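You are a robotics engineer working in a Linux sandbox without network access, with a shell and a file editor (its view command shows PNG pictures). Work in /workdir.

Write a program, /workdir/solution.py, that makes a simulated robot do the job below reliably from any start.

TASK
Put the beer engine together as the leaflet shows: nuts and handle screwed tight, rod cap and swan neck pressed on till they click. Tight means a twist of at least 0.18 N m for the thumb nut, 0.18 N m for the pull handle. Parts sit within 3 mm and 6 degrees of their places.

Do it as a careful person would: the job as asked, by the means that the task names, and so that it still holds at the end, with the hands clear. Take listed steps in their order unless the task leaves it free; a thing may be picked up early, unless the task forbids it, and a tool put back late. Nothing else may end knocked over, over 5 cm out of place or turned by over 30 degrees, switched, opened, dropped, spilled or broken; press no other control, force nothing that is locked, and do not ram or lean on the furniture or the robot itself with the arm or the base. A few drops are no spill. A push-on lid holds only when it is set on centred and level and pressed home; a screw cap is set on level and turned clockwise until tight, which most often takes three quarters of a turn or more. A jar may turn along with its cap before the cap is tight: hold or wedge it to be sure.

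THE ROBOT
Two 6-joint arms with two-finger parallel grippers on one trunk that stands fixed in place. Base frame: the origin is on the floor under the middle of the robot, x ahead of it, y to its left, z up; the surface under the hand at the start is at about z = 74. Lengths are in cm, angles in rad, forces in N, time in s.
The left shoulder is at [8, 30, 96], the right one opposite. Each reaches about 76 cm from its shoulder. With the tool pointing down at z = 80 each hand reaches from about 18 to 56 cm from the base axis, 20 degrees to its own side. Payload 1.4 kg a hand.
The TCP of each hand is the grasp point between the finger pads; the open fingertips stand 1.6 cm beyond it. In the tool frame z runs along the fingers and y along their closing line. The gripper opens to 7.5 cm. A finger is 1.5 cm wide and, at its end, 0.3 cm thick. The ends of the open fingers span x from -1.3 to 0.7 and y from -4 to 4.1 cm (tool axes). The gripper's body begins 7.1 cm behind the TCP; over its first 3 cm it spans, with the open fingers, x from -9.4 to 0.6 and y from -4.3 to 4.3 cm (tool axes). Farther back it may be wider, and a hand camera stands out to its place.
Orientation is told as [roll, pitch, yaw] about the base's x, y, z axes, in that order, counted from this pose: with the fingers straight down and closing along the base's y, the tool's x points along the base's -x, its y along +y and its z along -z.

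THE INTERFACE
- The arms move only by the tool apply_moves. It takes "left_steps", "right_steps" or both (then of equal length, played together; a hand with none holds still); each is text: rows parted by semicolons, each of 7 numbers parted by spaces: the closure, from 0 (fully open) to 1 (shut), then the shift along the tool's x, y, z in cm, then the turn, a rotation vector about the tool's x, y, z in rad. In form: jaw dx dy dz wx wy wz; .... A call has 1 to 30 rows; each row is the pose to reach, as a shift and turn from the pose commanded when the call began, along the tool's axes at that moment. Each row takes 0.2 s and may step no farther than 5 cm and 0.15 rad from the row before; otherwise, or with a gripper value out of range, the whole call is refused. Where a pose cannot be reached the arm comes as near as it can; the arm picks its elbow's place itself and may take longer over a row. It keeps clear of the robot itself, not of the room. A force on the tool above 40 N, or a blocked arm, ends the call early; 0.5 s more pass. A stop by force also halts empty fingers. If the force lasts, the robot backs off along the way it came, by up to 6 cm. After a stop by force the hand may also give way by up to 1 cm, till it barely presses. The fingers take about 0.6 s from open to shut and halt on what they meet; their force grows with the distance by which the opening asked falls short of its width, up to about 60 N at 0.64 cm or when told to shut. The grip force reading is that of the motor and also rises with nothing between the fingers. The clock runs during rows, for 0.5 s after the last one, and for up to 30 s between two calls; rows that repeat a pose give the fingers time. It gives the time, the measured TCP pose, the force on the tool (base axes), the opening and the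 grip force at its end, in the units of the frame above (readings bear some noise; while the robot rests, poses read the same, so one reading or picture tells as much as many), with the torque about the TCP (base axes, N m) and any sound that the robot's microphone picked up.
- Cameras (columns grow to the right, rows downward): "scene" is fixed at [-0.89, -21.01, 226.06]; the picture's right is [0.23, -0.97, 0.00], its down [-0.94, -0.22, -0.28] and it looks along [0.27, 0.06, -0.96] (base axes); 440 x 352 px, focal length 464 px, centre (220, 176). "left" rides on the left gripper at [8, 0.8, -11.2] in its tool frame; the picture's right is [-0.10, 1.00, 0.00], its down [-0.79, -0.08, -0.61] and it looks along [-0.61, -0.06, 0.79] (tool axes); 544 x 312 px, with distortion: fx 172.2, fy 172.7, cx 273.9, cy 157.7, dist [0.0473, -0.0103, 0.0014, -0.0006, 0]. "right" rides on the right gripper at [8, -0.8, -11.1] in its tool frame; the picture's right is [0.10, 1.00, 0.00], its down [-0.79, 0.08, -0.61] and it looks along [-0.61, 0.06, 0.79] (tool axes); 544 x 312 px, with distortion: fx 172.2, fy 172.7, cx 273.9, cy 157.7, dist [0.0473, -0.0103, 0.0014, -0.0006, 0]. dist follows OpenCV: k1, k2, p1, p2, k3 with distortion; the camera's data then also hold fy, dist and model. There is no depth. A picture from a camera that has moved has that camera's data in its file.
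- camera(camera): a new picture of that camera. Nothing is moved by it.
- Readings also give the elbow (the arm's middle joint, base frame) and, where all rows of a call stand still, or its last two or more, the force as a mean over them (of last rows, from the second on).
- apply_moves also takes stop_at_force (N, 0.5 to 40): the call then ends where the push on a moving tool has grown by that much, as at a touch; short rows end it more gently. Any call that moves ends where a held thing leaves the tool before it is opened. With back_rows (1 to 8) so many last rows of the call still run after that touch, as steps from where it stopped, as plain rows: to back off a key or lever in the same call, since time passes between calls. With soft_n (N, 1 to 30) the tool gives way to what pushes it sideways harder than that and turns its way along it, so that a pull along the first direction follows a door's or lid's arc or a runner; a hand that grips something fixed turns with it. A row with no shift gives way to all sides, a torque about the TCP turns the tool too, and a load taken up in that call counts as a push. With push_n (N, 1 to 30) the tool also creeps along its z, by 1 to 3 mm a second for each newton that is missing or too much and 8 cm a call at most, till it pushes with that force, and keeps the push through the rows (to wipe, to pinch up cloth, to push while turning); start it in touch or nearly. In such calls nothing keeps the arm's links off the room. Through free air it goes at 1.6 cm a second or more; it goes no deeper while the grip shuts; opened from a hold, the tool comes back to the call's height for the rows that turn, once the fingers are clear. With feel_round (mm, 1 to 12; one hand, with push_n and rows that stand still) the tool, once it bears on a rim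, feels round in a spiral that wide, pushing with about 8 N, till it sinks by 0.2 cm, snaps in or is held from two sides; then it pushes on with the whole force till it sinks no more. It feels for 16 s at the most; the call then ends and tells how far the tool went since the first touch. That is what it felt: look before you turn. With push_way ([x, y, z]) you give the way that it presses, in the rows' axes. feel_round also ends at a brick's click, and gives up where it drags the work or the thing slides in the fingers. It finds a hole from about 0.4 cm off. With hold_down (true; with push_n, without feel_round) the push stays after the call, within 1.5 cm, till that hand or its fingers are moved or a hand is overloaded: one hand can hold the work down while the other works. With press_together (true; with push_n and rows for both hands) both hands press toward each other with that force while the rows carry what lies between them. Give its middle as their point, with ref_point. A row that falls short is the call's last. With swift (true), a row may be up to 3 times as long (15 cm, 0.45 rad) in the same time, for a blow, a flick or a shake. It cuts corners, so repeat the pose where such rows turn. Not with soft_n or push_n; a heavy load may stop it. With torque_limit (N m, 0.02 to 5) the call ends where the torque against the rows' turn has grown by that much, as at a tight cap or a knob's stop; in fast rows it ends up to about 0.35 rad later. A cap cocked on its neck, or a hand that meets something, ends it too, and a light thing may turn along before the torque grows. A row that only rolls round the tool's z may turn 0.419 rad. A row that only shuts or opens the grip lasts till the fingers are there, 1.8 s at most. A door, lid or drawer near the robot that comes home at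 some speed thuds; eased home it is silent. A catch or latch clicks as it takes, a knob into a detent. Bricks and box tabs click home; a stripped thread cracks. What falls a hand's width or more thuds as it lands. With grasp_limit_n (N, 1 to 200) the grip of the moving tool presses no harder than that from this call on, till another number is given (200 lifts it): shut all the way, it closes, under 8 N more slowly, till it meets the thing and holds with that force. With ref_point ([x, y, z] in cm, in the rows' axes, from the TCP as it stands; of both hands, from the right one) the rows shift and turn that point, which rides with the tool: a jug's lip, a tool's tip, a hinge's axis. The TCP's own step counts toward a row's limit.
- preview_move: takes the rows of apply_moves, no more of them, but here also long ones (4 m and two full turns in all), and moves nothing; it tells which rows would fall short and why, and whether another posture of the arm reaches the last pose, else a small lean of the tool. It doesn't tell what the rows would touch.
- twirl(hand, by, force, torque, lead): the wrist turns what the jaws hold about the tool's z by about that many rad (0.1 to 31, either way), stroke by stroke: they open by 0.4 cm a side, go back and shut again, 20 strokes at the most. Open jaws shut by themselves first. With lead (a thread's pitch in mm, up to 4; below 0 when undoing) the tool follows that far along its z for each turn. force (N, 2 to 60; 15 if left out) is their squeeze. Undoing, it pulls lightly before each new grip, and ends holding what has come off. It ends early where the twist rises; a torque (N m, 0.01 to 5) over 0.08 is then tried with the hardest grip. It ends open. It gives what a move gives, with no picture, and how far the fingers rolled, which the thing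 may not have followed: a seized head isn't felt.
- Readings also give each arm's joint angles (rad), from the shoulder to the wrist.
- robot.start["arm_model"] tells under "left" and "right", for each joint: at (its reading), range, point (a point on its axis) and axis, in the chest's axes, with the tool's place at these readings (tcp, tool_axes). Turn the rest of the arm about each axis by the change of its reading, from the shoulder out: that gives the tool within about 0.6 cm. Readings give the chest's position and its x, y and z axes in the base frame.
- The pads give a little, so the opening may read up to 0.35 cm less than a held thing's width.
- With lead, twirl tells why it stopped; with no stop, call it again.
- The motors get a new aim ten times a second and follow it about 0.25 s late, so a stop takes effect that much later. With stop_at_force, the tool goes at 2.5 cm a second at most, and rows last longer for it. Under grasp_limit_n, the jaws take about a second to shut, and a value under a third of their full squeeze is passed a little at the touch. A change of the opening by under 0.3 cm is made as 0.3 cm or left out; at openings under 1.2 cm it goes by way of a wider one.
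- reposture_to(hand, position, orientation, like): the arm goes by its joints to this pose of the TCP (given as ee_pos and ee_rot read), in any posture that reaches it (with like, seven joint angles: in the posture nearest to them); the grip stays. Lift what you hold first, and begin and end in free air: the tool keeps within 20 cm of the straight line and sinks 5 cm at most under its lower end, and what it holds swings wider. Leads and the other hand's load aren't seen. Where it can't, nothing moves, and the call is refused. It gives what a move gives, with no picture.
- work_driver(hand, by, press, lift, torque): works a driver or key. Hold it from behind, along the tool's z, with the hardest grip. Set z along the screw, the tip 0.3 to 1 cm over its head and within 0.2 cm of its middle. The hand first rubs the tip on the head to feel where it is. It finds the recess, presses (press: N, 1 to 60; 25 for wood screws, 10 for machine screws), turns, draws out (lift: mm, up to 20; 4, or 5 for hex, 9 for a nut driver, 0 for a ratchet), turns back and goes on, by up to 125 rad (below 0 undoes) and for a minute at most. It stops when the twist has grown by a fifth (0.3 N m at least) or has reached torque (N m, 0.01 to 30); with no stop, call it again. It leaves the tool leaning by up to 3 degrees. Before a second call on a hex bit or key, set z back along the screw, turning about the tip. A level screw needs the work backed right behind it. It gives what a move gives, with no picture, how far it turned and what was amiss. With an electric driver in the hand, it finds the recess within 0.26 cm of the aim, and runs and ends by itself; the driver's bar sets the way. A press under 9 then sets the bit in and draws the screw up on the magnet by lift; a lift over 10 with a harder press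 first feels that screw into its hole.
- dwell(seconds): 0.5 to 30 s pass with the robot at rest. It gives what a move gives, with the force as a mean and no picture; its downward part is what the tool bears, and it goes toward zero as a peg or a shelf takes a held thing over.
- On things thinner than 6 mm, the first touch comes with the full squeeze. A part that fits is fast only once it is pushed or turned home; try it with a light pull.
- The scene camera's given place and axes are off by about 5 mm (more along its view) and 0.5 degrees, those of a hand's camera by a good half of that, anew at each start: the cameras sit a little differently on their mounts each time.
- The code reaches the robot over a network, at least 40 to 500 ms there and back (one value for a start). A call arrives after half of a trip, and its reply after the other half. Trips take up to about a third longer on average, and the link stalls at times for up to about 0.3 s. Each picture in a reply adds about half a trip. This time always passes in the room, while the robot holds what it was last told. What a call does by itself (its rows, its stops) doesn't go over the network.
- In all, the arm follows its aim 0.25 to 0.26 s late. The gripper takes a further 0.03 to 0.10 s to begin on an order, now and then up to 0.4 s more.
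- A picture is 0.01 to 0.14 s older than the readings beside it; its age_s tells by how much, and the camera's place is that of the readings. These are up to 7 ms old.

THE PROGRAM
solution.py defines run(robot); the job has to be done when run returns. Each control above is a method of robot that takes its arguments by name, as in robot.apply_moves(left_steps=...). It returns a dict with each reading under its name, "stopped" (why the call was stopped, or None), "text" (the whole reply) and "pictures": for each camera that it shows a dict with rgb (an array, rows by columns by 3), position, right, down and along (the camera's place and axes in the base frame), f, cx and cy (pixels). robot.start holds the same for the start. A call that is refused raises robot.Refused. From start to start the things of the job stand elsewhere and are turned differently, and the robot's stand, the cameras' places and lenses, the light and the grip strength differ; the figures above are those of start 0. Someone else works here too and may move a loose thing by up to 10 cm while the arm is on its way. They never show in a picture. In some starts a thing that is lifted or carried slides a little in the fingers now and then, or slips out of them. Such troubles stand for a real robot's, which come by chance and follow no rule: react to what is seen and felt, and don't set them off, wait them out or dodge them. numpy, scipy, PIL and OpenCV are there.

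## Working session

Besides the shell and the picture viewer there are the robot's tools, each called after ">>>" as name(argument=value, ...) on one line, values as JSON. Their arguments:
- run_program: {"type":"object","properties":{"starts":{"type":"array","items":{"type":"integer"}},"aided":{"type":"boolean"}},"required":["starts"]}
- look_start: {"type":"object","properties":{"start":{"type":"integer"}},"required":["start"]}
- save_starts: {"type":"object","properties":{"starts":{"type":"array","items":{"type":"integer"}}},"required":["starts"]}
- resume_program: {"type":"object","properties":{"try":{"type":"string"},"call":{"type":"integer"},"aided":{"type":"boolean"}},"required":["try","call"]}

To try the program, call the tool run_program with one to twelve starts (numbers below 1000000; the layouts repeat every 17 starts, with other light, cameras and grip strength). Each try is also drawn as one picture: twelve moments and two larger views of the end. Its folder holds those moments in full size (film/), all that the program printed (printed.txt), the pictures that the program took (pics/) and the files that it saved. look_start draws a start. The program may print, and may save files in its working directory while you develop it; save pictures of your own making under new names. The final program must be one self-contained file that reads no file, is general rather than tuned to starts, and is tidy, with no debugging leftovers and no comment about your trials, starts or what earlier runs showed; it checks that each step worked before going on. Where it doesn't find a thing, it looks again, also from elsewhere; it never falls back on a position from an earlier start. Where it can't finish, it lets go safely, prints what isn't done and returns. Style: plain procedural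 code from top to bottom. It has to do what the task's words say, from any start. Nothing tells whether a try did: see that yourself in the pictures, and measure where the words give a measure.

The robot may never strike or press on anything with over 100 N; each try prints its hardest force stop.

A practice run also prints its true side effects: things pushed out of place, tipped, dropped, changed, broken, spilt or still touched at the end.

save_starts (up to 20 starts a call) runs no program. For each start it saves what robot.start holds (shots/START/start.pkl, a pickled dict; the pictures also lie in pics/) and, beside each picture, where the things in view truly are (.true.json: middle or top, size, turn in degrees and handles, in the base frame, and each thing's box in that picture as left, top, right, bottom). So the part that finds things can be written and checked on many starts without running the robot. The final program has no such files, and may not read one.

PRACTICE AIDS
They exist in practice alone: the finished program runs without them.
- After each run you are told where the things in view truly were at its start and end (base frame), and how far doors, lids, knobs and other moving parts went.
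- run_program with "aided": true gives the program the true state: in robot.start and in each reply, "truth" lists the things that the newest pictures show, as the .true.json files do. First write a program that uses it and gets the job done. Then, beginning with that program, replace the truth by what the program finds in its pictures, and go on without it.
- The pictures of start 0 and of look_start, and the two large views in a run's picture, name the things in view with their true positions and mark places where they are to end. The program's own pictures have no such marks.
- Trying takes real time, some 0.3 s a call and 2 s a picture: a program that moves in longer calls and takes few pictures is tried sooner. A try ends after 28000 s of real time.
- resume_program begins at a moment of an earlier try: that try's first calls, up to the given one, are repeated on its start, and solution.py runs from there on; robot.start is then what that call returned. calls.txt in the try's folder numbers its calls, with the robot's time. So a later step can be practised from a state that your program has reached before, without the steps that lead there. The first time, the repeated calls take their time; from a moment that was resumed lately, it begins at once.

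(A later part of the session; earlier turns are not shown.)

```bash
cd /workdir; cat src/40_models.py src/50_hand.py src/60_robot.py
```

```text
# ---------------------------------------------------------------- the things of the job

WHITE, RED, BLUE, GREEN, BRASS, BLACK, STEEL, GLASS, WOOD, MAROON = range(10)
SIDEWAYS = spin(EX, 90 * DEG)
ROUND = spin(EZ, np.arange(72) * 5 * DEG)
POST, STUD, OUTLET, TRAY = 8.55, 4.32, -4.58, -11.29


def loop(corners):
    return [line(a, b) for a, b in zip(corners, corners[1:] + corners[:1])]


def base_shape():
    post = shift(POST)
    solids = (box(-17.45, 12.48, -5.91, 5.91, 0, 2.07, MAROON) + disc(2.25, 2.07, 3.52, STEEL, bore=0.6)
              + box(-2.51, 2.51, -2.27, 2.27, 2.07, 2.93, BRASS, post)
              + box(-2.15, 2.15, -1.87, 1.87, 2.93, 13.4, BLACK, post)
              + box(-19.77, -17.45, -1.09, 1.09, 0, 0.2, BRASS) + box(12.48, 14.8, -1.09, 1.09, 0, 0.2, BRASS))
    marks = loop([(0, -5.96, 0.29), (6.5, -5.96, 0.29), (6.5, -5.96, 1.57), (0, -5.96, 1.57)])
    for side in (-1, 1):
        solids += disc(0.29, 2.07, 12.61, STEEL, shift(y=side * STUD))
        solids += box(-1.98, 1.98, side * 1.28, side * 1.96, 13.4, 15.88, BRASS, post)
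        marks += [circle(0.49, shift(POST, side * y, 14.74) @ SIDEWAYS) for y in (1.28, 1.96)]
        for end in (-1, 1):
            corner = shift(TRAY + end * 5.13, side * 2.91)
            solids += box(0, end * 0.3, side * 0.3, -side * 1.37, 2.07, 2.69, BRASS, corner)
            solids += box(0, -end * 1.37, 0, side * 0.3, 2.07, 2.69, BRASS, corner)
    return shape(solids, marks)


def head_shape():
    solids = (box(-2.79, 2.79, -5.49, 5.49, 0, 1.38, BLACK) + box(-3.7, -2.79, -1.1, 1.1, 0, 1.38, BLACK)
              + disc(1.18, 0, 2.5, BRASS, shift(OUTLET), bore=0.62))
    holes = [circle(0.75, shift(z=1.38))] + [circle(0.35, shift(0, side * STUD, 1.38)) for side in (-1, 1)]
    return shape(solids, holes)


def rocker_shape():
    solids = (box(-2.15, 2.15, -1.2, 1.2, 0, 2.35, STEEL) + box(-9.75, -2.15, -0.97, 0.97, 0, 0.82, STEEL)
              + box(-0.72, 0.72, -0.72, 0.72, 2.35, 3.5, STEEL) + disc(0.3, 3.5, 5.15, STEEL))
    holes = [circle(0.48, shift(0, side * 1.2, 1.35) @ SIDEWAYS) for side in (-1, 1)]
    return shape(solids, holes + [circle(0.43, shift(-POST, 0, 0.82))])


def neck_shape():
    bow = [(3.22 * np.cos(a) - 3.22, 0, 12.8 + 3.22 * np.sin(a)) for a in np.linspace(0, np.pi, 11)]
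    return shape(disc(0.88, 1.8, 3.62, STEEL) + pipe([(0, 0, 3.62)] + bow + [(-6.44, 0, 9.6)], 0.49, STEEL)
                 + disc(0.76, 8.2, 9.6, WHITE, shift(-6.44)) + disc(0.55, 0, 1.8, STEEL))


def clip_shape():
    rims = [circle(3.48, shift(0, y, 4.35) @ SIDEWAYS, 1.14) for y in (-3.2, -2.84)]
    square = loop([(-0.79, -0.79, 0.8), (0.79, -0.79, 0.8), (0.79, 0.79, 0.8), (-0.79, 0.79, 0.8)])
    oval = [s for z, r in ((3.65, 3.23), (4.35, 3.45), (5.05, 3.23))
            for y0, y1, colour in ((2.86, 3.1, BRASS), (3.1, 3.18, GREEN))
            for s in disc(r, y0, y1, colour, shift(z=z) @ SIDEWAYS)]
    return shape(disc(1.5, 0, 0.8, BRASS) + box(-1, 1, -2.84, -1.1, 0, 0.9, BRASS), rims + square, oval)


def handle_shape():
    grip = [(1.16, 3.8), (1.1, 5.2), (1.18, 6.7), (1.48, 9.7), (1.63, 11.2), (1.81, 12.7), (1.73, 14.2), (1.43, 16.3)]
    knob = [(1.46, 16.7), (0.65, 17.5), (0.89, 18.1), (0.74, 18.65), (0.3, 18.95)]
    return shape(disc(1.49, 0, 1.95, BRASS) + disc(1.49, 1.95, 2.5, BRASS, top=1.18, rims=(0, 1))
                 + disc(1.18, 2.5, 3.8, BRASS, top=1.37, rims=(0, 1)) + lathe(grip, BLACK)
                 + disc(1.46, 16.3, 16.7, BRASS) + lathe(knob, BRASS))


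def board_shape():
    rails = [s for x in (-8.2, -5) for s in box(x - 0.3, x + 0.3, -3.4, 3.4, 2, 2.78, WOOD)]
    return shape(box(-11, 11, -6, 6, 0, 2, WOOD) + rails + box(0, 3, 0.7, 1.5, 2, 2.37, WOOD))


def tipped(*angles):
    """The directions that point up in a round part that is tipped by these degrees."""
    return [np.array([np.sin(a * DEG), 0, np.cos(a * DEG)]) for a in angles]


def on_axis(*heights):
    return [(0, 0, z) for z in heights]


def model(body, sites, ups, spins=ROUND, squeeze=40):
    """A kind of part.

    Sites are the places to grip it: closing line, width, worth and points. Ups are the directions
    that may point up when it lies on the table. Spins are the turns that leave it looking the same.
    """
    rests = pose(axes=[upright_to(up).T for up in ups])
    sides = outline(body, np.array([0, 1e3, 0]))[0]
    rests[:, 2, 3] = -carry(rests, sides)[..., 2].min(1)
    return SimpleNamespace(shape=body, sites=sites, rests=rests, spins=spins, squeeze=squeeze, grips={},
                           middle=(sides.min(0) + sides.max(0)) / 2, span=np.ptp(sides, axis=0))


KINDS = {
    "sealing ring": model(
        shape(disc(2.9, 0, 0.5, RED, bore=2.37)),
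        [(EY, 0.53, 1, [(0, y, z) for y in (-2.635, 2.635) for z in (0.7, 0.85, 1.0)])], tipped(0), squeeze=15),
    "inlet poppet": model(
        shape(disc(0.56, 0, 1.15, WHITE) + disc(1.4, 1.15, 1.44, WHITE) + disc(0.64, 1.44, 2.62, WHITE)),
        [(EY, 1.28, 1, on_axis(2.1, 2.4, 2.7)), (EY, 2.8, 0.4, on_axis(1.3, 1.6, 2)), (EY, 1.12, 0.8, on_axis(0, 0.4))],
        tipped(0, 54, 124, 180), squeeze=25),
    "pump cylinder": model(
        shape(disc(2.72, 0, 7.5, GLASS, bore=2.33)),
        [(EY, 5.44, 1, on_axis(1, 2.5, 4, 5, 6, 6.8))], tipped(0, 90), squeeze=25),
    "piston": model(
        shape(disc(2.25, 0, 1.5, WHITE) + disc(2.25, 1.5, 1.85, BLACK) + disc(2.25, 1.85, 2.22, WHITE)
              + disc(0.49, 2.22, 9.58, STEEL) + disc(0.35, 9.58, 11.97, STEEL)),
        [(EY, 0.98, 1, on_axis(4.5, 6, 7.5, 8.5)), (EY, 0.7, 0.7, on_axis(11.2))], tipped(0, 101)),
    "cylinder head": model(
        head_shape(),
        [(EX, 5.58, 1, [(0, y, z) for y in (-4.2, -3.2, -2.4, 2.4, 3.2, 4.2) for z in (0.2, 0.7, 1.2)]),
         (EZ, 1.38, 0.6, [(x, y, 0.69) for x in (-2, 0, 2) for y in (-4.5, -2.5, 2.5, 4.5)])],
        [EZ, unit(np.array([-0.15, 0, -1])), -EX, EY, -EY], ROUND[:1], 55),
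    "thumb nut": model(
        shape(disc(0.8, 0, 0.43, BRASS) + disc(1.3, 0.43, 1.58, BRASS, bore=0.28)),
        [(EY, 2.6, 1, on_axis(0.3, 0.7, 1.0, 1.3, 1.6))], tipped(0, 90, 180)),
    "gland bush": model(
        shape(disc(0.7, 0, 0.98, BLUE, bore=0.52) + disc(1.2, 0.98, 2.19, BLUE, bore=0.52)),
        [(EY, 2.4, 1, on_axis(0.8, 1.2, 1.6, 2.0))], tipped(0, 90, 180)),
    "rocker arm": model(
        rocker_shape(),
        [(EX, 1.44, 0.8, on_axis(3.0, 3.5, 3.8)), (EX, 4.3, 1, on_axis(1.6, 2.0, 2.4)),
         (EY, 2.4, 1, on_axis(1.2, 1.8)), (EY, 1.94, 0.7, [(-3.8, 0, z) for z in (0.4, 1.0)]),
         (EZ, 0.82, 0.6, [(-3.8, y, 0.41) for y in (-0.3, 0.3)])],
        [EZ, EY, -EY], ROUND[:1], 55),
    "rod cap": model(
        shape(disc(0.94, 0, 1.42, RED) + disc(0.94, 1.42, 1.8, RED, top=0.36, rims=(0, 0))),
        [(EY, 1.88, 1, on_axis(0.4, 0.8, 1.1, 1.4))], tipped(0, 90, 160), squeeze=55),
    "pivot pin": model(
        shape(disc(0.39, 0, 4.35, STEEL) + disc(0.86, 4.35, 6.15, BRASS)),
        [(EY, 1.64, 1, on_axis(5.0, 5.4, 5.8)), (EY, 0.78, 0.4, on_axis(2.6))], tipped(90, 84, 180)),
    "drip catcher": model(
        shape(box(-5, 5, -2.8, 2.8, 0, 1.95, STEEL)),
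        [(EY, 5.6, 1, [(x, 0, z) for x in (-3.5, -2, 0, 2, 3.5) for z in (1.3, 1.9)]),
         (EZ, 1.95, 0.6, [(x, y, 0.97) for x in (-3, 0, 3) for y in (-2, 2)])],
        [EZ, EY, -EY], ROUND[::36], 30),
    "swan neck": model(
        neck_shape(), [(axis, 0.98, 1, on_axis(6, 8.5, 11)) for axis in ROUND[:36:3, :3, 0]], [EY, -EY], ROUND[:1], 55),
    "pump clip": model(
        clip_shape(),
        [(EY, 0.36, 1, [(x, -3.02, z) for x, z in ((0, 6.8), (-1.6, 6.2), (1.6, 6.2), (-2.2, 4.6), (2.2, 4.6))]),
         (EX, 6.88, 0.4, [(0, -3.02, 4.35)]), (EX, 3.0, 0.5, on_axis(0.4, 1.0))],
        [EZ, EY, unit(np.array([0, -0.85, -0.5]))], ROUND[:1]),
    "pull handle": model(
        handle_shape(), [(EY, 3.6, 1, on_axis(13.0)), (EY, 2.92, 0.6, on_axis(16.5)), (EY, 2.98, 0.6, on_axis(1.2))],
        tipped(0, 88), squeeze=55),
}
BASE = base_shape()
PEG_BOARD = board_shape()
PARTS_BLOCK = shape(box(-10, 10, -7.5, 7.5, 0, 2, WOOD))


# ---------------------------------------------------------------- the hands

OPEN = 7.5
LOWEST = np.array([-2.0, -1.53, 0.42, -1.53, -1.53, -2.05])
HIGHEST = np.array([2.0, 2.05, 3.0, 1.53, 1.53, 2.05])
LIMBS = {1: [(0, 0, z, 4.2) for z in (9, 15, 21, 26)],
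         2: [(-4, 0, 2, 4)] + [(-6, 0, z, 3.8) for z in (6, 11, 16, 20.5, 24.5)],
         3: [(0, 0, 3, 3.6), (0, 0, 7.4, 3.2), (-3.5, 0, 7.4, 3.3), (-7, 0, 7.4, 3.3)]}


def finger_section(z):
    """Front, back and thickness of a finger at this place along the tool's z."""
    levels = (-7, -5, -4, -2, -0.8, 1.55)
    return (np.interp(z, levels, (0.65, 0.65, 0.65, 0.65, 0.65, 0.47)),
            np.interp(z, levels, (-9.4, -5.5, -4.37, -3.1, -2.32, -0.59)),
            np.interp(z, levels, (2.3, 2.29, 1.86, 1.0, 0.61, 0.36)))


def hand_balls(mount):
    """Balls that fill a hand, as x, y, z, radius and the side that they go to when the jaws open."""
    rows, z = [], 1.4
    while z > -6.6:
        front, back, thick = finger_section(z)
        r = thick / 2
        spots = np.linspace(back + 0.85 * r, front - 0.85 * r, int((front - back - thick) / (1.4 * r)) + 2)
        rows += [(x, side * r, z, r, side) for x in spots for side in (-1, 1)]
        z -= 1.4 * r
    rows += [(x, y, -8.6, 1.85, 0) for x in np.linspace(-8, -0.8, 5) for y in np.linspace(-2.9, 2.9, 4)]
    rows += [(-4.4, 0, z, 3.3, 0) for z in (-12, -15, -18)]
    camera = mount[:3, 3] - 0.9 * mount[:3, 2]
    rows += [(*camera, 1.5, 0)] + [(*(camera + s * ((-2, 0, -13) - camera)), 0.8, 0) for s in (0.25, 0.45, 0.65)]
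    return np.array(rows)


def hand_solids(width, mount):
    solids = box(-9.4, 0.65, -4.4, 4.4, -6, -10, BLACK) + disc(3, -20, -10, BLACK, shift(-4.4))
    levels = (1.6, 0.8, 0, -1, -2, -3, -4, -5, -6)
    for side in (-1, 1):
        for z0, z1 in zip(levels, levels[1:]):
            front, back, thick = finger_section(z1)
            solids += box(back, front, side * width / 2, side * (width / 2 + thick), z0, z1, BLACK)
    camera = mount @ shift(z=-1.2)
    return solids + box(-1.1, 1.1, -1.1, 1.1, -1, 1, BLACK, camera) + pipe([camera[:3, 3], (-2, 0, -13)], 0.5, BLACK)


def finger_shape(width):
    """The edges of the fingers that the hand's own camera sees."""
    marks = []
    for side in (-1, 1):
        outer = [(x, side * (width / 2 + thick), z) for x, thick, z in
                 ((0.47, 0.36, 1.55), (0.65, 0.61, -0.8), (0.65, 1.0, -2), (0.65, 2.29, -5))]
        inner = [(x, side * (width / 2 + thick), z) for x, thick, z in
                 ((-4.37, 0, -4), (-2.47, 0, -1), (-0.59, 0, 1.55), (0.47, 0, 1.55), (0.74, 0.22, -5))]
        marks += [line(a, b) for chain in (outer, inner) for a, b in zip(chain, chain[1:])]
        marks.append(line((-1.2, side * width / 2, -5.89), (0.4, side * width / 2, -5.89)))
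    return shape([], marks, box(-1, 0, -1, 1, -14, -13, BLACK))


def jaw_balls(arm, width):
    """The hand's balls in the tool's frame, for one or many openings."""
    return arm.balls[:, :3] + np.multiply.outer(np.asarray(width) / 2, arm.balls[:, 4:] * EY)


def limb_balls(arm, q):
    frames = links(arm.side, q)
    centres = [carry(arm.stand @ frames[k], np.array(rows)[:, :3]) for k, rows in LIMBS.items()]
    return np.concatenate(centres, -2), np.array([row[3] for rows in LIMBS.values() for row in rows])


def grips(kind, arm):
    """The ways to hold a kind of part: tool poses in the part's frame, widths and worth."""
    if arm.side in kind.grips:
        return kind.grips[arm.side]
    pad = np.array([(x, 0, z) for z in np.arange(1.45, -2, -0.12)
                    for x in np.arange(finger_section(z)[0] - 0.1, finger_section(z)[1] + 0.1, -0.12)])
    tilts = spin(EY, -np.r_[-180:20:10, 20:70:5, 70:180:10] * DEG) @ pose(axes=DOWN)
    hands = (tilts[:, None] @ pose([(0.2, 0, -0.7), (0.1, 0, -1.15)])).reshape(-1, 4, 4)
    found = []
    for closing, width, worth, points in kind.sites:
        frames = pose(axes=[upright_to(sign * closing) for sign in (1, -1)]) @ SIDEWAYS
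        if closing[2] == 0:
            frames = spin(EZ, np.arctan2(-closing[0], closing[1]) + np.array([0, np.pi]))
        frames = frames[:1] if len(kind.spins) > 2 else frames
        G = (pose(points)[:, None, None] @ frames[:, None] @ hands).reshape(-1, 4, 4)
        G = G[gaps(kind.shape, carry(G, jaw_balls(arm, width + 0.3)), arm.balls[:, 3], 0.2) > 0.03]
        hold = np.ones(len(G))
        for side in (-1, 1):
            spots = carry(G, pad + side * width / 2 * EY)
            touch = gaps(kind.shape, spots.reshape(-1, 1, 3), 0, 0.1).reshape(len(G), len(pad)) < 0.025
            count = touch.sum(1) + 1e-6
            spread = touch @ np.sum(pad ** 2, 1) / count - np.sum((touch @ pad / count[:, None]) ** 2, 1)
            hold = np.minimum(hold, (count > 5) * np.sqrt(np.sqrt(np.abs(spread)) / 0.45))
        found.append((G[hold > 0], np.full(np.sum(hold > 0), width), worth * hold[hold > 0]))
    kind.grips[arm.side] = [np.concatenate(column) for column in zip(*found)]
    return kind.grips[arm.side]


# ---------------------------------------------------------------- the robot

STIFFNESS = np.array([350, 330, 300, 12, 12, 12])
world = SimpleNamespace()


class Trouble(Exception):
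    """A step did not go as planned."""


def new_arm(side, start):
    """An arm's record. Its true joints are the read ones plus offsets, and its true base is the stand."""
    read = read_pose(start, side)
    told = inverse(read) @ prepare(start["pictures"][side]).T
    return SimpleNamespace(side=side, read=read, home=read, aim=read, lag=np.zeros(6), jaw=0.0, width=OPEN, load=None, synced=9,
                           told=told, mount=told, offsets=np.zeros(6), base=np.eye(4), stand=np.eye(4),
                           balls=hand_balls(told))


def read_pose(reply, side):
    return pose(reply[side + "_ee_pos"], Rotation.from_euler("xyz", reply[side + "_ee_rot"]).as_matrix() @ DOWN)


def other(arm):
    return world.arms[arm.side == "left"]


def angles(arm, T):
    """The true joint angles that put the tool at true poses."""
    return joints(arm.side, inverse(arm.stand) @ T)


def tool_at(arm, q):
    return arm.stand @ links(arm.side, q)[-1]


def now(arm):
    """The true pose of the tool."""
    return tool_at(arm, joints(arm.side, arm.read) + arm.offsets)


def slack(arm, q):
    """How far true joint angles are from the ends of their ranges; negative out of reach."""
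    q = q - arm.offsets
    return np.nan_to_num(np.minimum(q - LOWEST, HIGHEST - q).min(-1), nan=-1)


def miss(A, B):
    """The shift and turn, in base axes, that take the pose A to B."""
    return np.r_[B[:3, 3] - A[:3, 3], Rotation.from_matrix(B[:3, :3] @ A[:3, :3].T).as_rotvec()]


def call(name, **arguments):
    try:
        reply = getattr(world.robot, name)(**arguments)
    except world.robot.Refused as refusal:
        raise Trouble(f"the robot refused: {refusal}")
    for arm in world.arms:
        if arm.side + "_ee_pos" in reply:
            arm.read, arm.width = read_pose(reply, arm.side), reply[arm.side + "_width"]
            arm.force, arm.torque = np.array(reply[arm.side + "_force"]), np.array(reply[arm.side + "_torque"])
    return reply


def play_rows(arm, aims, **options):
    """Runs the commanded pose through the aims; gives the last reply."""
    chain = np.concatenate([arm.aim[None], aims])
    steps = untwist(inverse(chain[:-1]) @ chain[1:])
    counts = np.maximum(length(steps[:, :3]) / 4.9, length(steps[:, 3:]) / 0.147).astype(int) + 1
    aims = np.concatenate([between(A, B, np.arange(1, n + 1) / n) for A, B, n in zip(chain, chain[1:], counts)])
    for batch in np.array_split(aims, (len(aims) + 29) // 30):
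        rows = [" ".join(f"{v:.5f}" for v in (arm.jaw, *row)) for row in untwist(inverse(arm.aim) @ batch)]
        reply = call("apply_moves", **{arm.side + "_steps": "; ".join(rows)}, **options)
        arm.aim = batch[-1]
        if reply["stopped"] or "out of reach" in reply["text"]:
            arm.aim, arm.lag, arm.synced = arm.read, np.zeros(6), 0
            break
    return reply


def wind_up(arm, q, force, torque):
    """How far the soft joints must be told beyond their angles to give a force and a torque at the tool."""
    frames = links(arm.side, q)
    axes = np.stack([frame[:, :3, :3] @ axis for frame, axis in zip(frames, JOINT_AXES)], 1)
    levers = (frames[-1][:, None, :3, 3] - np.stack([frame[:, :3, 3] for frame in frames[:-1]], 1)) / 100
    wrench = np.cross(levers, np.reshape(force, (-1, 1, 3))) + np.reshape(torque, (-1, 1, 3))
    return np.sum(axes * wrench, -1) / STIFFNESS


def send(arm, poses, force=(0, 0, 0), torque=(0, 0, 0), **options):
    """Runs the tool through true poses, a row for each, bearing on what it touches with the force and torque."""
    q = angles(arm, np.reshape(poses, (-1, 4, 4))) - arm.offsets
    if np.isnan(q).any():
        raise Trouble(f"the {arm.side} arm cannot reach")
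    q += wind_up(arm, q, force, torque)
    aims = links(arm.side, q)[-1]
    return play_rows(arm, pose(aims[:, :3, 3] + arm.lag[:3], turn(arm.lag[3:]) @ aims[:, :3, :3]), **options)


def resync(arm):
    """With the tool at rest in free air, learns anew where the robot was told to go after a stop."""
    if arm.synced < 4:
        arm.synced += 1
        arm.aim = between(arm.aim, arm.read, 1 / arm.synced)


def glide(arm, T, step=1.5, **options):
    """Moves the tool straight to a true pose, by at most the step in each row."""
    way = miss(now(arm), T)
    n = int(max(length(way[:3]), 15 * length(way[3:])) / step) + 1
    return send(arm, between(now(arm), T, np.arange(1, n + 1) / n), **options)


def settle(arm, T, within=0.06, rounds=2):
    """Takes up the joints' friction and sag until the readings put the tool at the pose."""
    for _ in range(rounds):
        error = miss(now(arm), T)
        if length(error[:3]) < within and length(error[3:]) < within / 8:
            break
        arm.lag = np.clip(arm.lag + 0.7 * error, -np.repeat([1.2, 0.04], 3), np.repeat([1.2, 0.04], 3))
        send(arm, T)


def set_jaws(arm, width, **options):
    arm.jaw = float(np.clip(1 - width / OPEN, 0, 1))
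    return play_rows(arm, arm.aim[None], **options)


def arm_body(arm, T=None):
    """The solids of a hand and of its arm, with the tool at T or where it stands."""
    T = now(arm) if T is None else T
    limbs = [s for c, r in zip(*limb_balls(arm, angles(arm, T))) for s in disc(r, -0.8 * r, 0.8 * r, BLACK, pose(c))]
    return [(shape([], unseen=hand_solids(arm.width, arm.mount)), T), (shape([], unseen=limbs), np.eye(4))]


def look(arm, picture=None):
    """A new picture of the hand's camera, at its calibrated place."""
    view = prepare(picture or call("camera", camera=arm.side)["pictures"][arm.side])
    arm.read = view.read = view.T @ inverse(arm.told)
    view.arm, view.tool = arm, now(arm)
    view.T = view.tool @ arm.mount
    view.hands = arm_body(arm)[:1] + arm_body(other(arm))
    return view
```

```bash
cd /workdir; cat src/70_plan.py src/75_calibrate.py
```

```text
# ---------------------------------------------------------------- planning moves

ROOM = shape([], unseen=box(-40, 160, -160, 160, TABLE - 40, TABLE, WOOD) + box(-30, 15, -45, 45, TABLE, 88, BLACK)
             + box(-30, 10, -18, 18, 88, 140, BLACK))


def scenery(*without):
    """The (shape, pose) pairs of everything on the table but the given things and what the hands hold."""
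    skipped = [id(thing) for thing in without + tuple(arm.load for arm in world.arms)]
    return [(BASE, world.engine)] + [(thing.shape, thing.T) for thing in world.things if id(thing) not in skipped]


def obstacles(*without, arm=None):
    """What a move has to keep clear of; with an arm given, the other arm counts too."""
    return gather([(ROOM, np.eye(4))] + scenery(*without) + (arm_body(other(arm)) if arm else []))


def part_balls(body):
    """Balls, as x, y, z and radius, that cover a part."""
    thin = body.flanks[body.flanks[:, 6] < 1]
    rims = np.vstack([outline(body, eye)[0] for eye in 1e3 * np.eye(3)[:2]])
    rims = rims[np.unique(np.round(rims / 0.9), axis=0, return_index=True)[1]]
    return np.vstack([np.column_stack([rims, np.full(len(rims), 0.1)]), thin[::3][:, [0, 1, 2, 6]]])


def clearance(arm, q, width, body, load=None, most=2.5):
    """How far the arm stays from the solids at each set of true joint angles."""
    tool = tool_at(arm, q)
    least = gaps(body, carry(tool, jaw_balls(arm, width)), arm.balls[:, 3], most)
    least = np.minimum(least, gaps(body, *limb_balls(arm, q), most))
    if load:
        balls = part_balls(load.shape)
        least = np.minimum(least, gaps(body, carry(tool @ load.in_hand, balls[:, :3]), balls[:, 3], most))
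    return least


def ease(arm, T, width, body, wanted=0.6):
    """From 0 to 1, how well the tool can stand at each of the poses."""
    q = angles(arm, T)
    free = slack(arm, q)
    good, out = np.flatnonzero(free > 0.02), np.zeros(len(T))
    if len(good):
        gap = clearance(arm, q[good], np.broadcast_to(width, len(T))[good], body, most=wanted)
        out[good] = np.sqrt(np.minimum(free[good] / 0.25, 1) * np.clip((gap - 0.08) / (wanted - 0.08), 0, 1))
    return out


def pace(A, B):
    """The way between poses, with turns counted as the distance that the hand's body goes."""
    way = untwist(inverse(A) @ B)
    return np.maximum(length(way[..., :3]), 25 * length(way[..., 3:]))


def way_points(arm, start, goal):
    """Joint angles of the start, the goal, and poses that a way between them might pass."""
    poses = [start, goal]
    for end in (start, goal):
        inward = unit((arm.home[:3, 3] - (20, 0, 0) - end[:3, 3]) * (1, 1, 0))
        poses += [pose(up * EZ + back * inward) @ end for up in (0, 4, 9, 16, 24) for back in (0, 6, 14) if up + back]
        poses += [end @ shift(z=-back) for back in (3, 7, 13)]
    chance = np.random.default_rng(1)
    for middle in between(start, goal, chance.uniform(0, 1, 40)):
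        place = middle[:3, 3] + chance.uniform((-18, -12, 2), (2, 12, 28))
        poses.append(pose(place, turn(chance.normal(0, 0.2, 3)) @ middle[:3, :3]))
    return angles(arm, np.array(poses + [arm.home]))


def route(arm, goal, width, caution=0.2):
    """Tool poses, one for each row, along a way to the goal that keeps clear; None if there is none.

    The gap that is kept grows by the caution for each centimetre away from the start and the goal.
    """
    body, q = obstacles(arm=arm), way_points(arm, now(arm), goal)
    if slack(arm, q[1]) < 0:
        return None
    q = np.vstack([q[:2], q[2:][slack(arm, q[2:]) > 0.03]])
    gap = clearance(arm, q, width, body, arm.load)
    ends = tool_at(arm, q[:2])

    def needed(T):
        away = [np.maximum(pace(T, end) - 3, 0) for end in ends]
        return np.min([np.minimum(min(gap[k], 1) - 0.15 + caution * away[k], 2) for k in (0, 1)], 0)

    q = q[gap >= needed(tool_at(arm, q))]
    poses = tool_at(arm, q)
    far = pace(np.repeat(poses, len(q), 0), np.tile(poses, (len(q), 1, 1))).reshape(len(q), -1)
    cost, legs = far + 6, {}
    while True:
        total, before = dijkstra(cost, indices=1, return_predecessors=True)
        if np.isinf(total[0]):
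            return route(arm, goal, width, 0.06) if caution > 0.1 else None
        chain = [0]
        while chain[-1] != 1:
            chain.append(before[chain[-1]])
        for i, j in zip(chain, chain[1:]):
            if (i, j) not in legs:
                passed = np.linspace(q[i], q[j], int(far[i, j] / 0.9) + 3)
                legs[i, j] = tool_at(arm, passed), clearance(arm, passed, width, body, arm.load)
                if np.any(legs[i, j][1] < needed(legs[i, j][0])):
                    cost[i, j] = cost[j, i] = np.inf
                    break
        else:
            return np.concatenate([paced(*legs[leg], arm.load) for leg in zip(chain, chain[1:])])


def paced(poses, gap, loaded):
    """Picks rows from closely spaced poses, the shorter the nearer they come to things."""
    step = np.clip(1.2 + 1.3 * gap[1:], 1.2, 3.2 if loaded else 4.4)
    time = np.r_[0, np.cumsum(pace(poses[:-1], poses[1:]) / step + 1e-6)]
    n = int(time[-1]) + 1
    return poses[np.unique(np.searchsorted(time, np.arange(1, n + 1) / n * time[-1] - 1e-9))]


def travel(arm, goal, width=None):
    """Takes the tool to a pose by a way that keeps clear, and sets the opening of an empty hand."""
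    rows = route(arm, goal, arm.width if width is None else max(width, arm.width))
    if rows is None and park(other(arm)):
        rows = route(arm, goal, arm.width)
    if rows is None:
        raise Trouble(f"no clear way for the {arm.side} arm")
    if width is not None:
        arm.jaw = 1 - width / OPEN
    arm.lag = np.zeros(6)
    reply = send(arm, rows)
    if reply["stopped"] or pace(now(arm), goal) > 3:
        raise Trouble(f"the {arm.side} arm was stopped: {reply['stopped']}")
    resync(arm)


def park(arm):
    """Takes an arm out of the way, high at its own side; tells whether it moved."""
    goal = pose((24, 38 * SIDE[arm.side], 106), turn(0.4 * SIDE[arm.side] * EZ) @ turn(-0.3 * EY) @ DOWN)
    rows = route(arm, goal, arm.width) if pace(now(arm), goal) > 3 else None
    if rows is not None:
        send(arm, rows)
    return rows is not None


# ---------------------------------------------------------------- planning grips

def narrow(score, check):
    """Lowers each positive score to what the check gives for its index."""
    alive = np.flatnonzero(score > 0)
    if len(alive):
        score[alive] = np.minimum(score[alive], check(alive))
    return score


def stands(arm, part, places, chosen, rise, wider, thin=1):
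    """For each place of the part and each chosen grip, how well the hand can hold it there and bring it there.

    Rise is the shift by which the part leaves its place, and the jaws open by wider to let go. Gives the
    scores, the tool poses, and the shifts by which the open hand backs off, each for the best spin of the part.
    """
    G, widths, _ = (column[chosen] for column in grips(part.kind, arm))
    spins = part.kind.spins[::thin] if len(part.kind.spins) > 2 else part.kind.spins
    grid = (len(places), len(G), len(spins))
    tools = (places[:, None, None] @ spins @ G[:, None]).reshape(-1, 4, 4)
    place, grip, _ = np.unravel_index(np.arange(len(tools)), grid)
    shut, wide, around = widths[grip], np.minimum(widths[grip] + wider, OPEN), obstacles(part)
    corners = [(0, 0, 1.4), (-9, 4, -7), (-9, -4, -7), arm.mount[:3, 3], (0, 0, -16)]
    score = 1.0 * (carry(tools, corners)[..., 2].min(1) > TABLE)
    narrow(score, lambda i: ease(arm, tools[i], wide[i], around))
    for share in np.linspace(1, 0, int(length(rise) / 1.5) + 1, endpoint=False):
        narrow(score, lambda i: ease(arm, pose(share * rise) @ tools[i], shut[i], around))

    def backing(i, way):
        backed = pose(way[i]) @ tools[i]
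        local = carry(inverse(places[place[i]]) @ backed, jaw_balls(arm, wide[i]))
        return ease(arm, backed, wide[i], around) * (gaps(part.shape, local, arm.balls[:, 3], 0.2) > 0.12)

    backs = np.stack([-3.5 * tools[:, :3, 2], 3.5 * unit(EZ - 0.4 * tools[:, :3, 2])])
    ways = np.stack([score, 0.95 * score])
    for scores, back in zip(ways, backs):
        for share in (1, 0.25, 0.6):
            narrow(scores, lambda i: backing(i, share * back))
    roomy = ways.max(0) * (1 + 0.05 * np.clip(slack(arm, angles(arm, tools)), 0, 1))
    best = roomy.reshape(grid).argmax(2) + grid[2] * np.arange(grid[0] * grid[1]).reshape(grid[:2])
    return roomy[best], tools[best], backs[ways.argmax(0)[best], best]


def free_spots(part):
    """Places on the table, left, middle and right, with the most room for putting a part down."""
    body, spots = gather(scenery(part)), []
    for y in (24, 0, -24):
        grid = np.array([(x, y + dy, TABLE + 1.5) for x in range(31, 50, 2) for dy in range(-12, 13, 2)])
        room = gaps(body, grid[:, None], 0, 12) - length(part.kind.span[:2]) / 2
        best = np.argmax(np.minimum(room, 5) - 0.08 * length(grid[:, :2] - (39, y)))
        if room[best] > 1:
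            spots.append((*grid[best, :2], TABLE))
    return spots


def plan_move(part, seats, rise, wider, rate=None):
    """The next move of a part toward its seat: straight there, or to a spot where it can be gripped anew.

    Seats are (pose, worth) pairs. The rate may judge the tool poses at the seat further.
    """
    kind, poses = part.kind, np.array([T for T, _ in seats])
    lift = (part.sunk + 2.5) * EZ
    options, values, everything = [], {}, slice(None)
    for arm in world.arms:
        worth = grips(kind, arm)[2] * part.luck.get(arm.side, 1)
        take = [column[0] for column in stands(arm, part, part.T[None], everything, lift, 1.4)]
        put = stands(arm, part, poses, everything, rise, wider)
        score = put[0] * np.array([value for _, value in seats])[:, None] * worth
        if rate:
            score *= rate(arm, put[1], score)
        seat, grip = np.unravel_index(np.argmax(score * take[0]), score.shape)
        values[arm.side] = take, score.max(0), worth
        options.append(((score * take[0])[seat, grip], arm, grip, poses[seat], put[2][seat, grip], True,
                        put[1][seat, grip]))
    ideal = max(seated.max() for _, seated, _ in values.values())
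    if max(option[0] for option in options) < 0.35 * ideal:
        options += detours(part, values)
    score, arm, grip, place, back, final, tool = max(options, key=lambda option: option[0])
    if score <= 0:
        raise Trouble(f"no grip brings the {part.name} to its place")
    take, (G, widths, _) = values[arm.side][0], grips(kind, arm)
    return SimpleNamespace(arm=arm, grip=grip, width=widths[grip], take=take[1][grip], approach=take[2][grip], lift=lift,
                           place=tool @ inverse(G[grip]), G=G[grip], back=back, final=final, score=score)


def detours(part, values):
    """For each arm, the best move to a spot on the table from where one or two more moves reach the seat."""
    kind, places, steady = part.kind, [], []
    for number, rest in enumerate(kind.rests):
        upright = len(kind.spins) > 2 and abs(rest[2, 2]) > 0.99
        for spot in free_spots(part):
            for yaw in ROUND[::72 if upright else 4]:
                places.append(pose(spot) @ yaw @ pose(-(rest @ pose(kind.middle))[:3, 3] * (1, 1, 0)) @ rest)
                steady.append(0.5 if number else 1)
    if not places:
        return []
    tables = []
    for arm in world.arms:
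        take, seated, worth = values[arm.side]
        chosen = np.unique([np.argsort(-score)[:90] for score in (take[0] * worth, seated)])
        chosen = np.union1d(chosen, np.random.default_rng(2).permutation(np.flatnonzero(worth > 0.5))[:60])
        score, tools, backs = stands(arm, part, np.array(places), chosen, 2.5 * EZ, 1.2, 3)
        tables.append((arm, chosen, score * np.array(steady)[:, None], tools, backs))
    onward = np.max([(score * values[arm.side][1][chosen]).max(1) for arm, chosen, score, _, _ in tables], 0)
    further = [(score * (score * onward[:, None]).max(0) * values[arm.side][2][chosen]).max(1)
               for arm, chosen, score, _, _ in tables]
    onward, options = np.maximum(onward, 0.4 * np.max(further, 0)), []
    for arm, chosen, score, tools, backs in tables:
        take, _, worth = values[arm.side]
        total = 0.5 * score * onward[:, None] * np.sqrt(take[0] * worth)[chosen]
        spot, k = np.unravel_index(total.argmax(), total.shape)
        options.append((total[spot, k], arm, chosen[k], places[spot], backs[spot, k], False, tools[spot, k]))
    return options


# ---------------------------------------------------------------- planning looks

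def viewpoints(arm, focus, ranges, heights, body, rolls=(0,)):
    """Tool poses that keep clear and show the focus beside the fingers, and the camera's places in them."""
    around, up, far, aside, below, roll = (a.ravel() for a in np.meshgrid(
        np.arange(-120, 121, 12) * DEG, np.array(heights) * DEG, ranges, np.array([-40, -20, 0, 20, 40]) * DEG,
        np.array([12, 28]) * DEG, np.array(rolls) * DEG))
    eyes = focus - far[:, None] * np.stack([np.cos(around) * np.cos(up), np.sin(around) * np.cos(up), -np.sin(up)], 1)
    tools = spin(EZ, around + aside) @ spin(EY, up - below - 53 * DEG) @ pose(axes=DOWN) @ spin(EZ, roll)
    tools[:, :3, 3] = eyes - tools[:, :3, :3] @ arm.mount[:3, 3]
    u, v, depth = carry(inverse(tools @ arm.mount), [focus])[:, 0].T
    q = angles(arm, tools)
    good = np.flatnonzero((np.abs(u) < 1.05 * depth) & (v > -0.65 * depth) & (v < -0.1 * depth) & (slack(arm, q) > 0.08))
    good = good[clearance(arm, q[good], OPEN, body, most=2.5) >= 2.4] if len(good) else good
    return tools[good], eyes[good]


def cover(view, *without):
    """The solids that may hide things in a view."""
    loads = [(arm.load.shape, now(arm) @ arm.load.in_hand) for arm in world.arms
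             if arm.load and not any(arm.load is thing for thing in without)]
    body = gather(view.hands + loads + scenery(*without)[any(thing is BASE for thing in without):])
    return subset(body, body.colour != GLASS)


def post_watcher(arm, part, T, worker_poses):
    """Takes an arm to where its camera sees the foot of a part at T from another side than the working hand's."""
    worker = other(arm)
    working = [solid for tool in worker_poses for solid in arm_body(worker, tool)] + [(part.shape, T)]
    points = carry(T, part.shape.edges[:, :3][part.shape.edges[:, 2] < part.shape.edges[:, 2].min() + 2.3])
    points, focus = points[::len(points) // 60 + 1], points.mean(0)
    tools, eyes = viewpoints(arm, focus, (15, 19, 24, 30, 38), (8, 20, 33, 48),
                             gather([(obstacles(part), np.eye(4))] + working))
    hiding = gather(scenery(part) + working[:1])
    hiding = subset(hiding, hiding.colour != GLASS)
    depth = unit(focus - (worker_poses[0] @ worker.mount)[:3, 3])
    eyes, index = np.unique(eyes.round(3), axis=0, return_inverse=True)
    shown = np.array([np.mean(first_hits(hiding, eye, points).min(0) > 0.98) for eye in eyes])
    worth = (shown * (0.1 + length(np.cross(unit(focus - eyes), depth)) ** 2) / length(focus - eyes))[index.ravel()]
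    worth *= 1 - 0.002 * np.minimum(pace(tools, now(arm)), 100)
    for best in np.argsort(-worth)[:30:6]:
        rows = route(arm, tools[best], OPEN)
        if rows is not None:
            arm.jaw = 0.0
            return send(arm, rows)
    raise Trouble(f"no view of the {part.name} from the side")


# ---------------------------------------------------------------- calibration

ARM_DOUBT = np.r_[np.array([0.8, 0.8, 0.8, 3, 3, 3]) * DEG, 0.3, 0.3, 0.3, 0.05, 0.05, 0.05, 0.004, 0.004, 0.004]
ENGINE_DOUBT = np.array([1.5, 1.5, 0, 0, 0, 2.5 * DEG])
SIGHT_DOUBT = np.array([0.13, 0.13, 0.1, 0.005, 0.005, 0.005])
PROBES = np.vstack([np.zeros(36), 1e-3 * np.eye(36)])


def find_mount(arm, views):
    """Finds how a camera truly sits on its hand from the edges of the fingers."""
    sights = [(SimpleNamespace(**{**vars(view), "T": arm.told}), None) for view in views]
    found = fit(sights, finger_shape(OPEN), np.eye(4), arm.told, np.repeat([0.3, 0.005], 3), 4)
    arm.mount = arm.seen_mount = inverse(found.T) @ arm.told
    arm.balls = hand_balls(arm.mount)


def arm_errors(arm, x):
    """An arm's joint offsets, base and camera mount for one or many sets of standard normal numbers.

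    The readings are close to the truth in the arm's home pose, which ties the base to the offsets.
    """
    own = x[..., 6:21] if arm.side == "left" else x[..., 21:]
    offsets, base, mount = np.split(own * ARM_DOUBT, [6, 9], -1)
    home = links(arm.side, joints(arm.side, arm.home) + offsets)[-1]
    return offsets, pose(base + arm.home[:3, 3] - home[..., :3, 3]), arm.seen_mount @ twist(mount)


def engine_from(arm, read, x):
    """The engine's pose in the frame of a hand's camera, by the calibration numbers x."""
    offsets, base, mount = arm_errors(arm, x)
    tool = base @ links(arm.side, joints(arm.side, read) + offsets)[-1]
    return inverse(tool @ mount) @ world.guess @ twist(x[..., :6] * ENGINE_DOUBT)


def sight_engine(view):
    """Finds the engine in a view and notes where the camera was; gives the camera's true pose or None."""
    guesses = engine_from(view.arm, view.read, world.errors + PROBES)
    slope = untwist(inverse(guesses[0]) @ guesses[1:]).T / 1e-3
    play = np.linalg.cholesky(slope @ world.doubt @ slope.T + np.diag((1.3 * SIGHT_DOUBT) ** 2))
    T = view.T @ guesses[0]
    found = fit([(view, cover(view, BASE))], BASE, T, T, play, 5)
    world.sightings.pop(view.read.tobytes(), None)
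    if found.score < 0.3 or found.count < 120:
        return None
    world.sightings[view.read.tobytes()] = view.arm, view.read, inverse(found.T) @ view.T
    return world.engine @ inverse(found.T) @ view.T


def calibrate():
    """Fits the engine's pose and the errors of both arms to all sightings of the engine."""
    for _ in range(3 if world.sightings else 0):
        errors = np.stack([untwist(camera @ engine_from(arm, read, world.errors + PROBES)) / SIGHT_DOUBT
                           for arm, read, camera in world.sightings.values()], 1)
        errors /= np.sqrt(1 + np.mean(errors[0] ** 2, 1, keepdims=True) / 4 * (len(world.sightings) > 4))
        errors = errors.reshape(len(PROBES), -1)
        A = (errors[1:] - errors[0]).T / 1e-3
        world.doubt = np.linalg.inv(A.T @ A + np.eye(36))
        world.errors = world.errors - world.doubt @ (A.T @ errors[0] + world.errors)
    engine = world.guess @ twist(world.errors[:6] * ENGINE_DOUBT)
    for part in world.things:
        if part.placed:
            part.T = engine @ inverse(world.engine) @ part.T
    world.engine = engine
    for arm in world.arms:
        arm.offsets, arm.base, arm.mount = arm_errors(arm, world.errors)
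        arm.stand = arm.base


def engine_views(arm, count, ranges, heights):
    """Pictures of the engine with the wrist turned in many ways."""
    tools, eyes = viewpoints(arm, world.engine[:3, 3] + 6 * EZ, ranges, heights, obstacles(arm=arm), (-40, 0, 40))
    q = angles(arm, tools) * (2, 1, 1, 1, 1, 0.7)
    near = 1 / length(eyes - world.engine[:3, 3]) ** 2
    chosen = [np.argmax(near / (1 + length(q - np.median(q, 0))))]
    while len(chosen) < count:
        chosen.append(np.argmax(near * length(q[:, None] - q[chosen]).min(1)))
    views = []
    while chosen:
        travel(arm, tools[chosen.pop(np.argmin(pace(tools[chosen], now(arm))))])
        views.append(look(arm))
    return views
```

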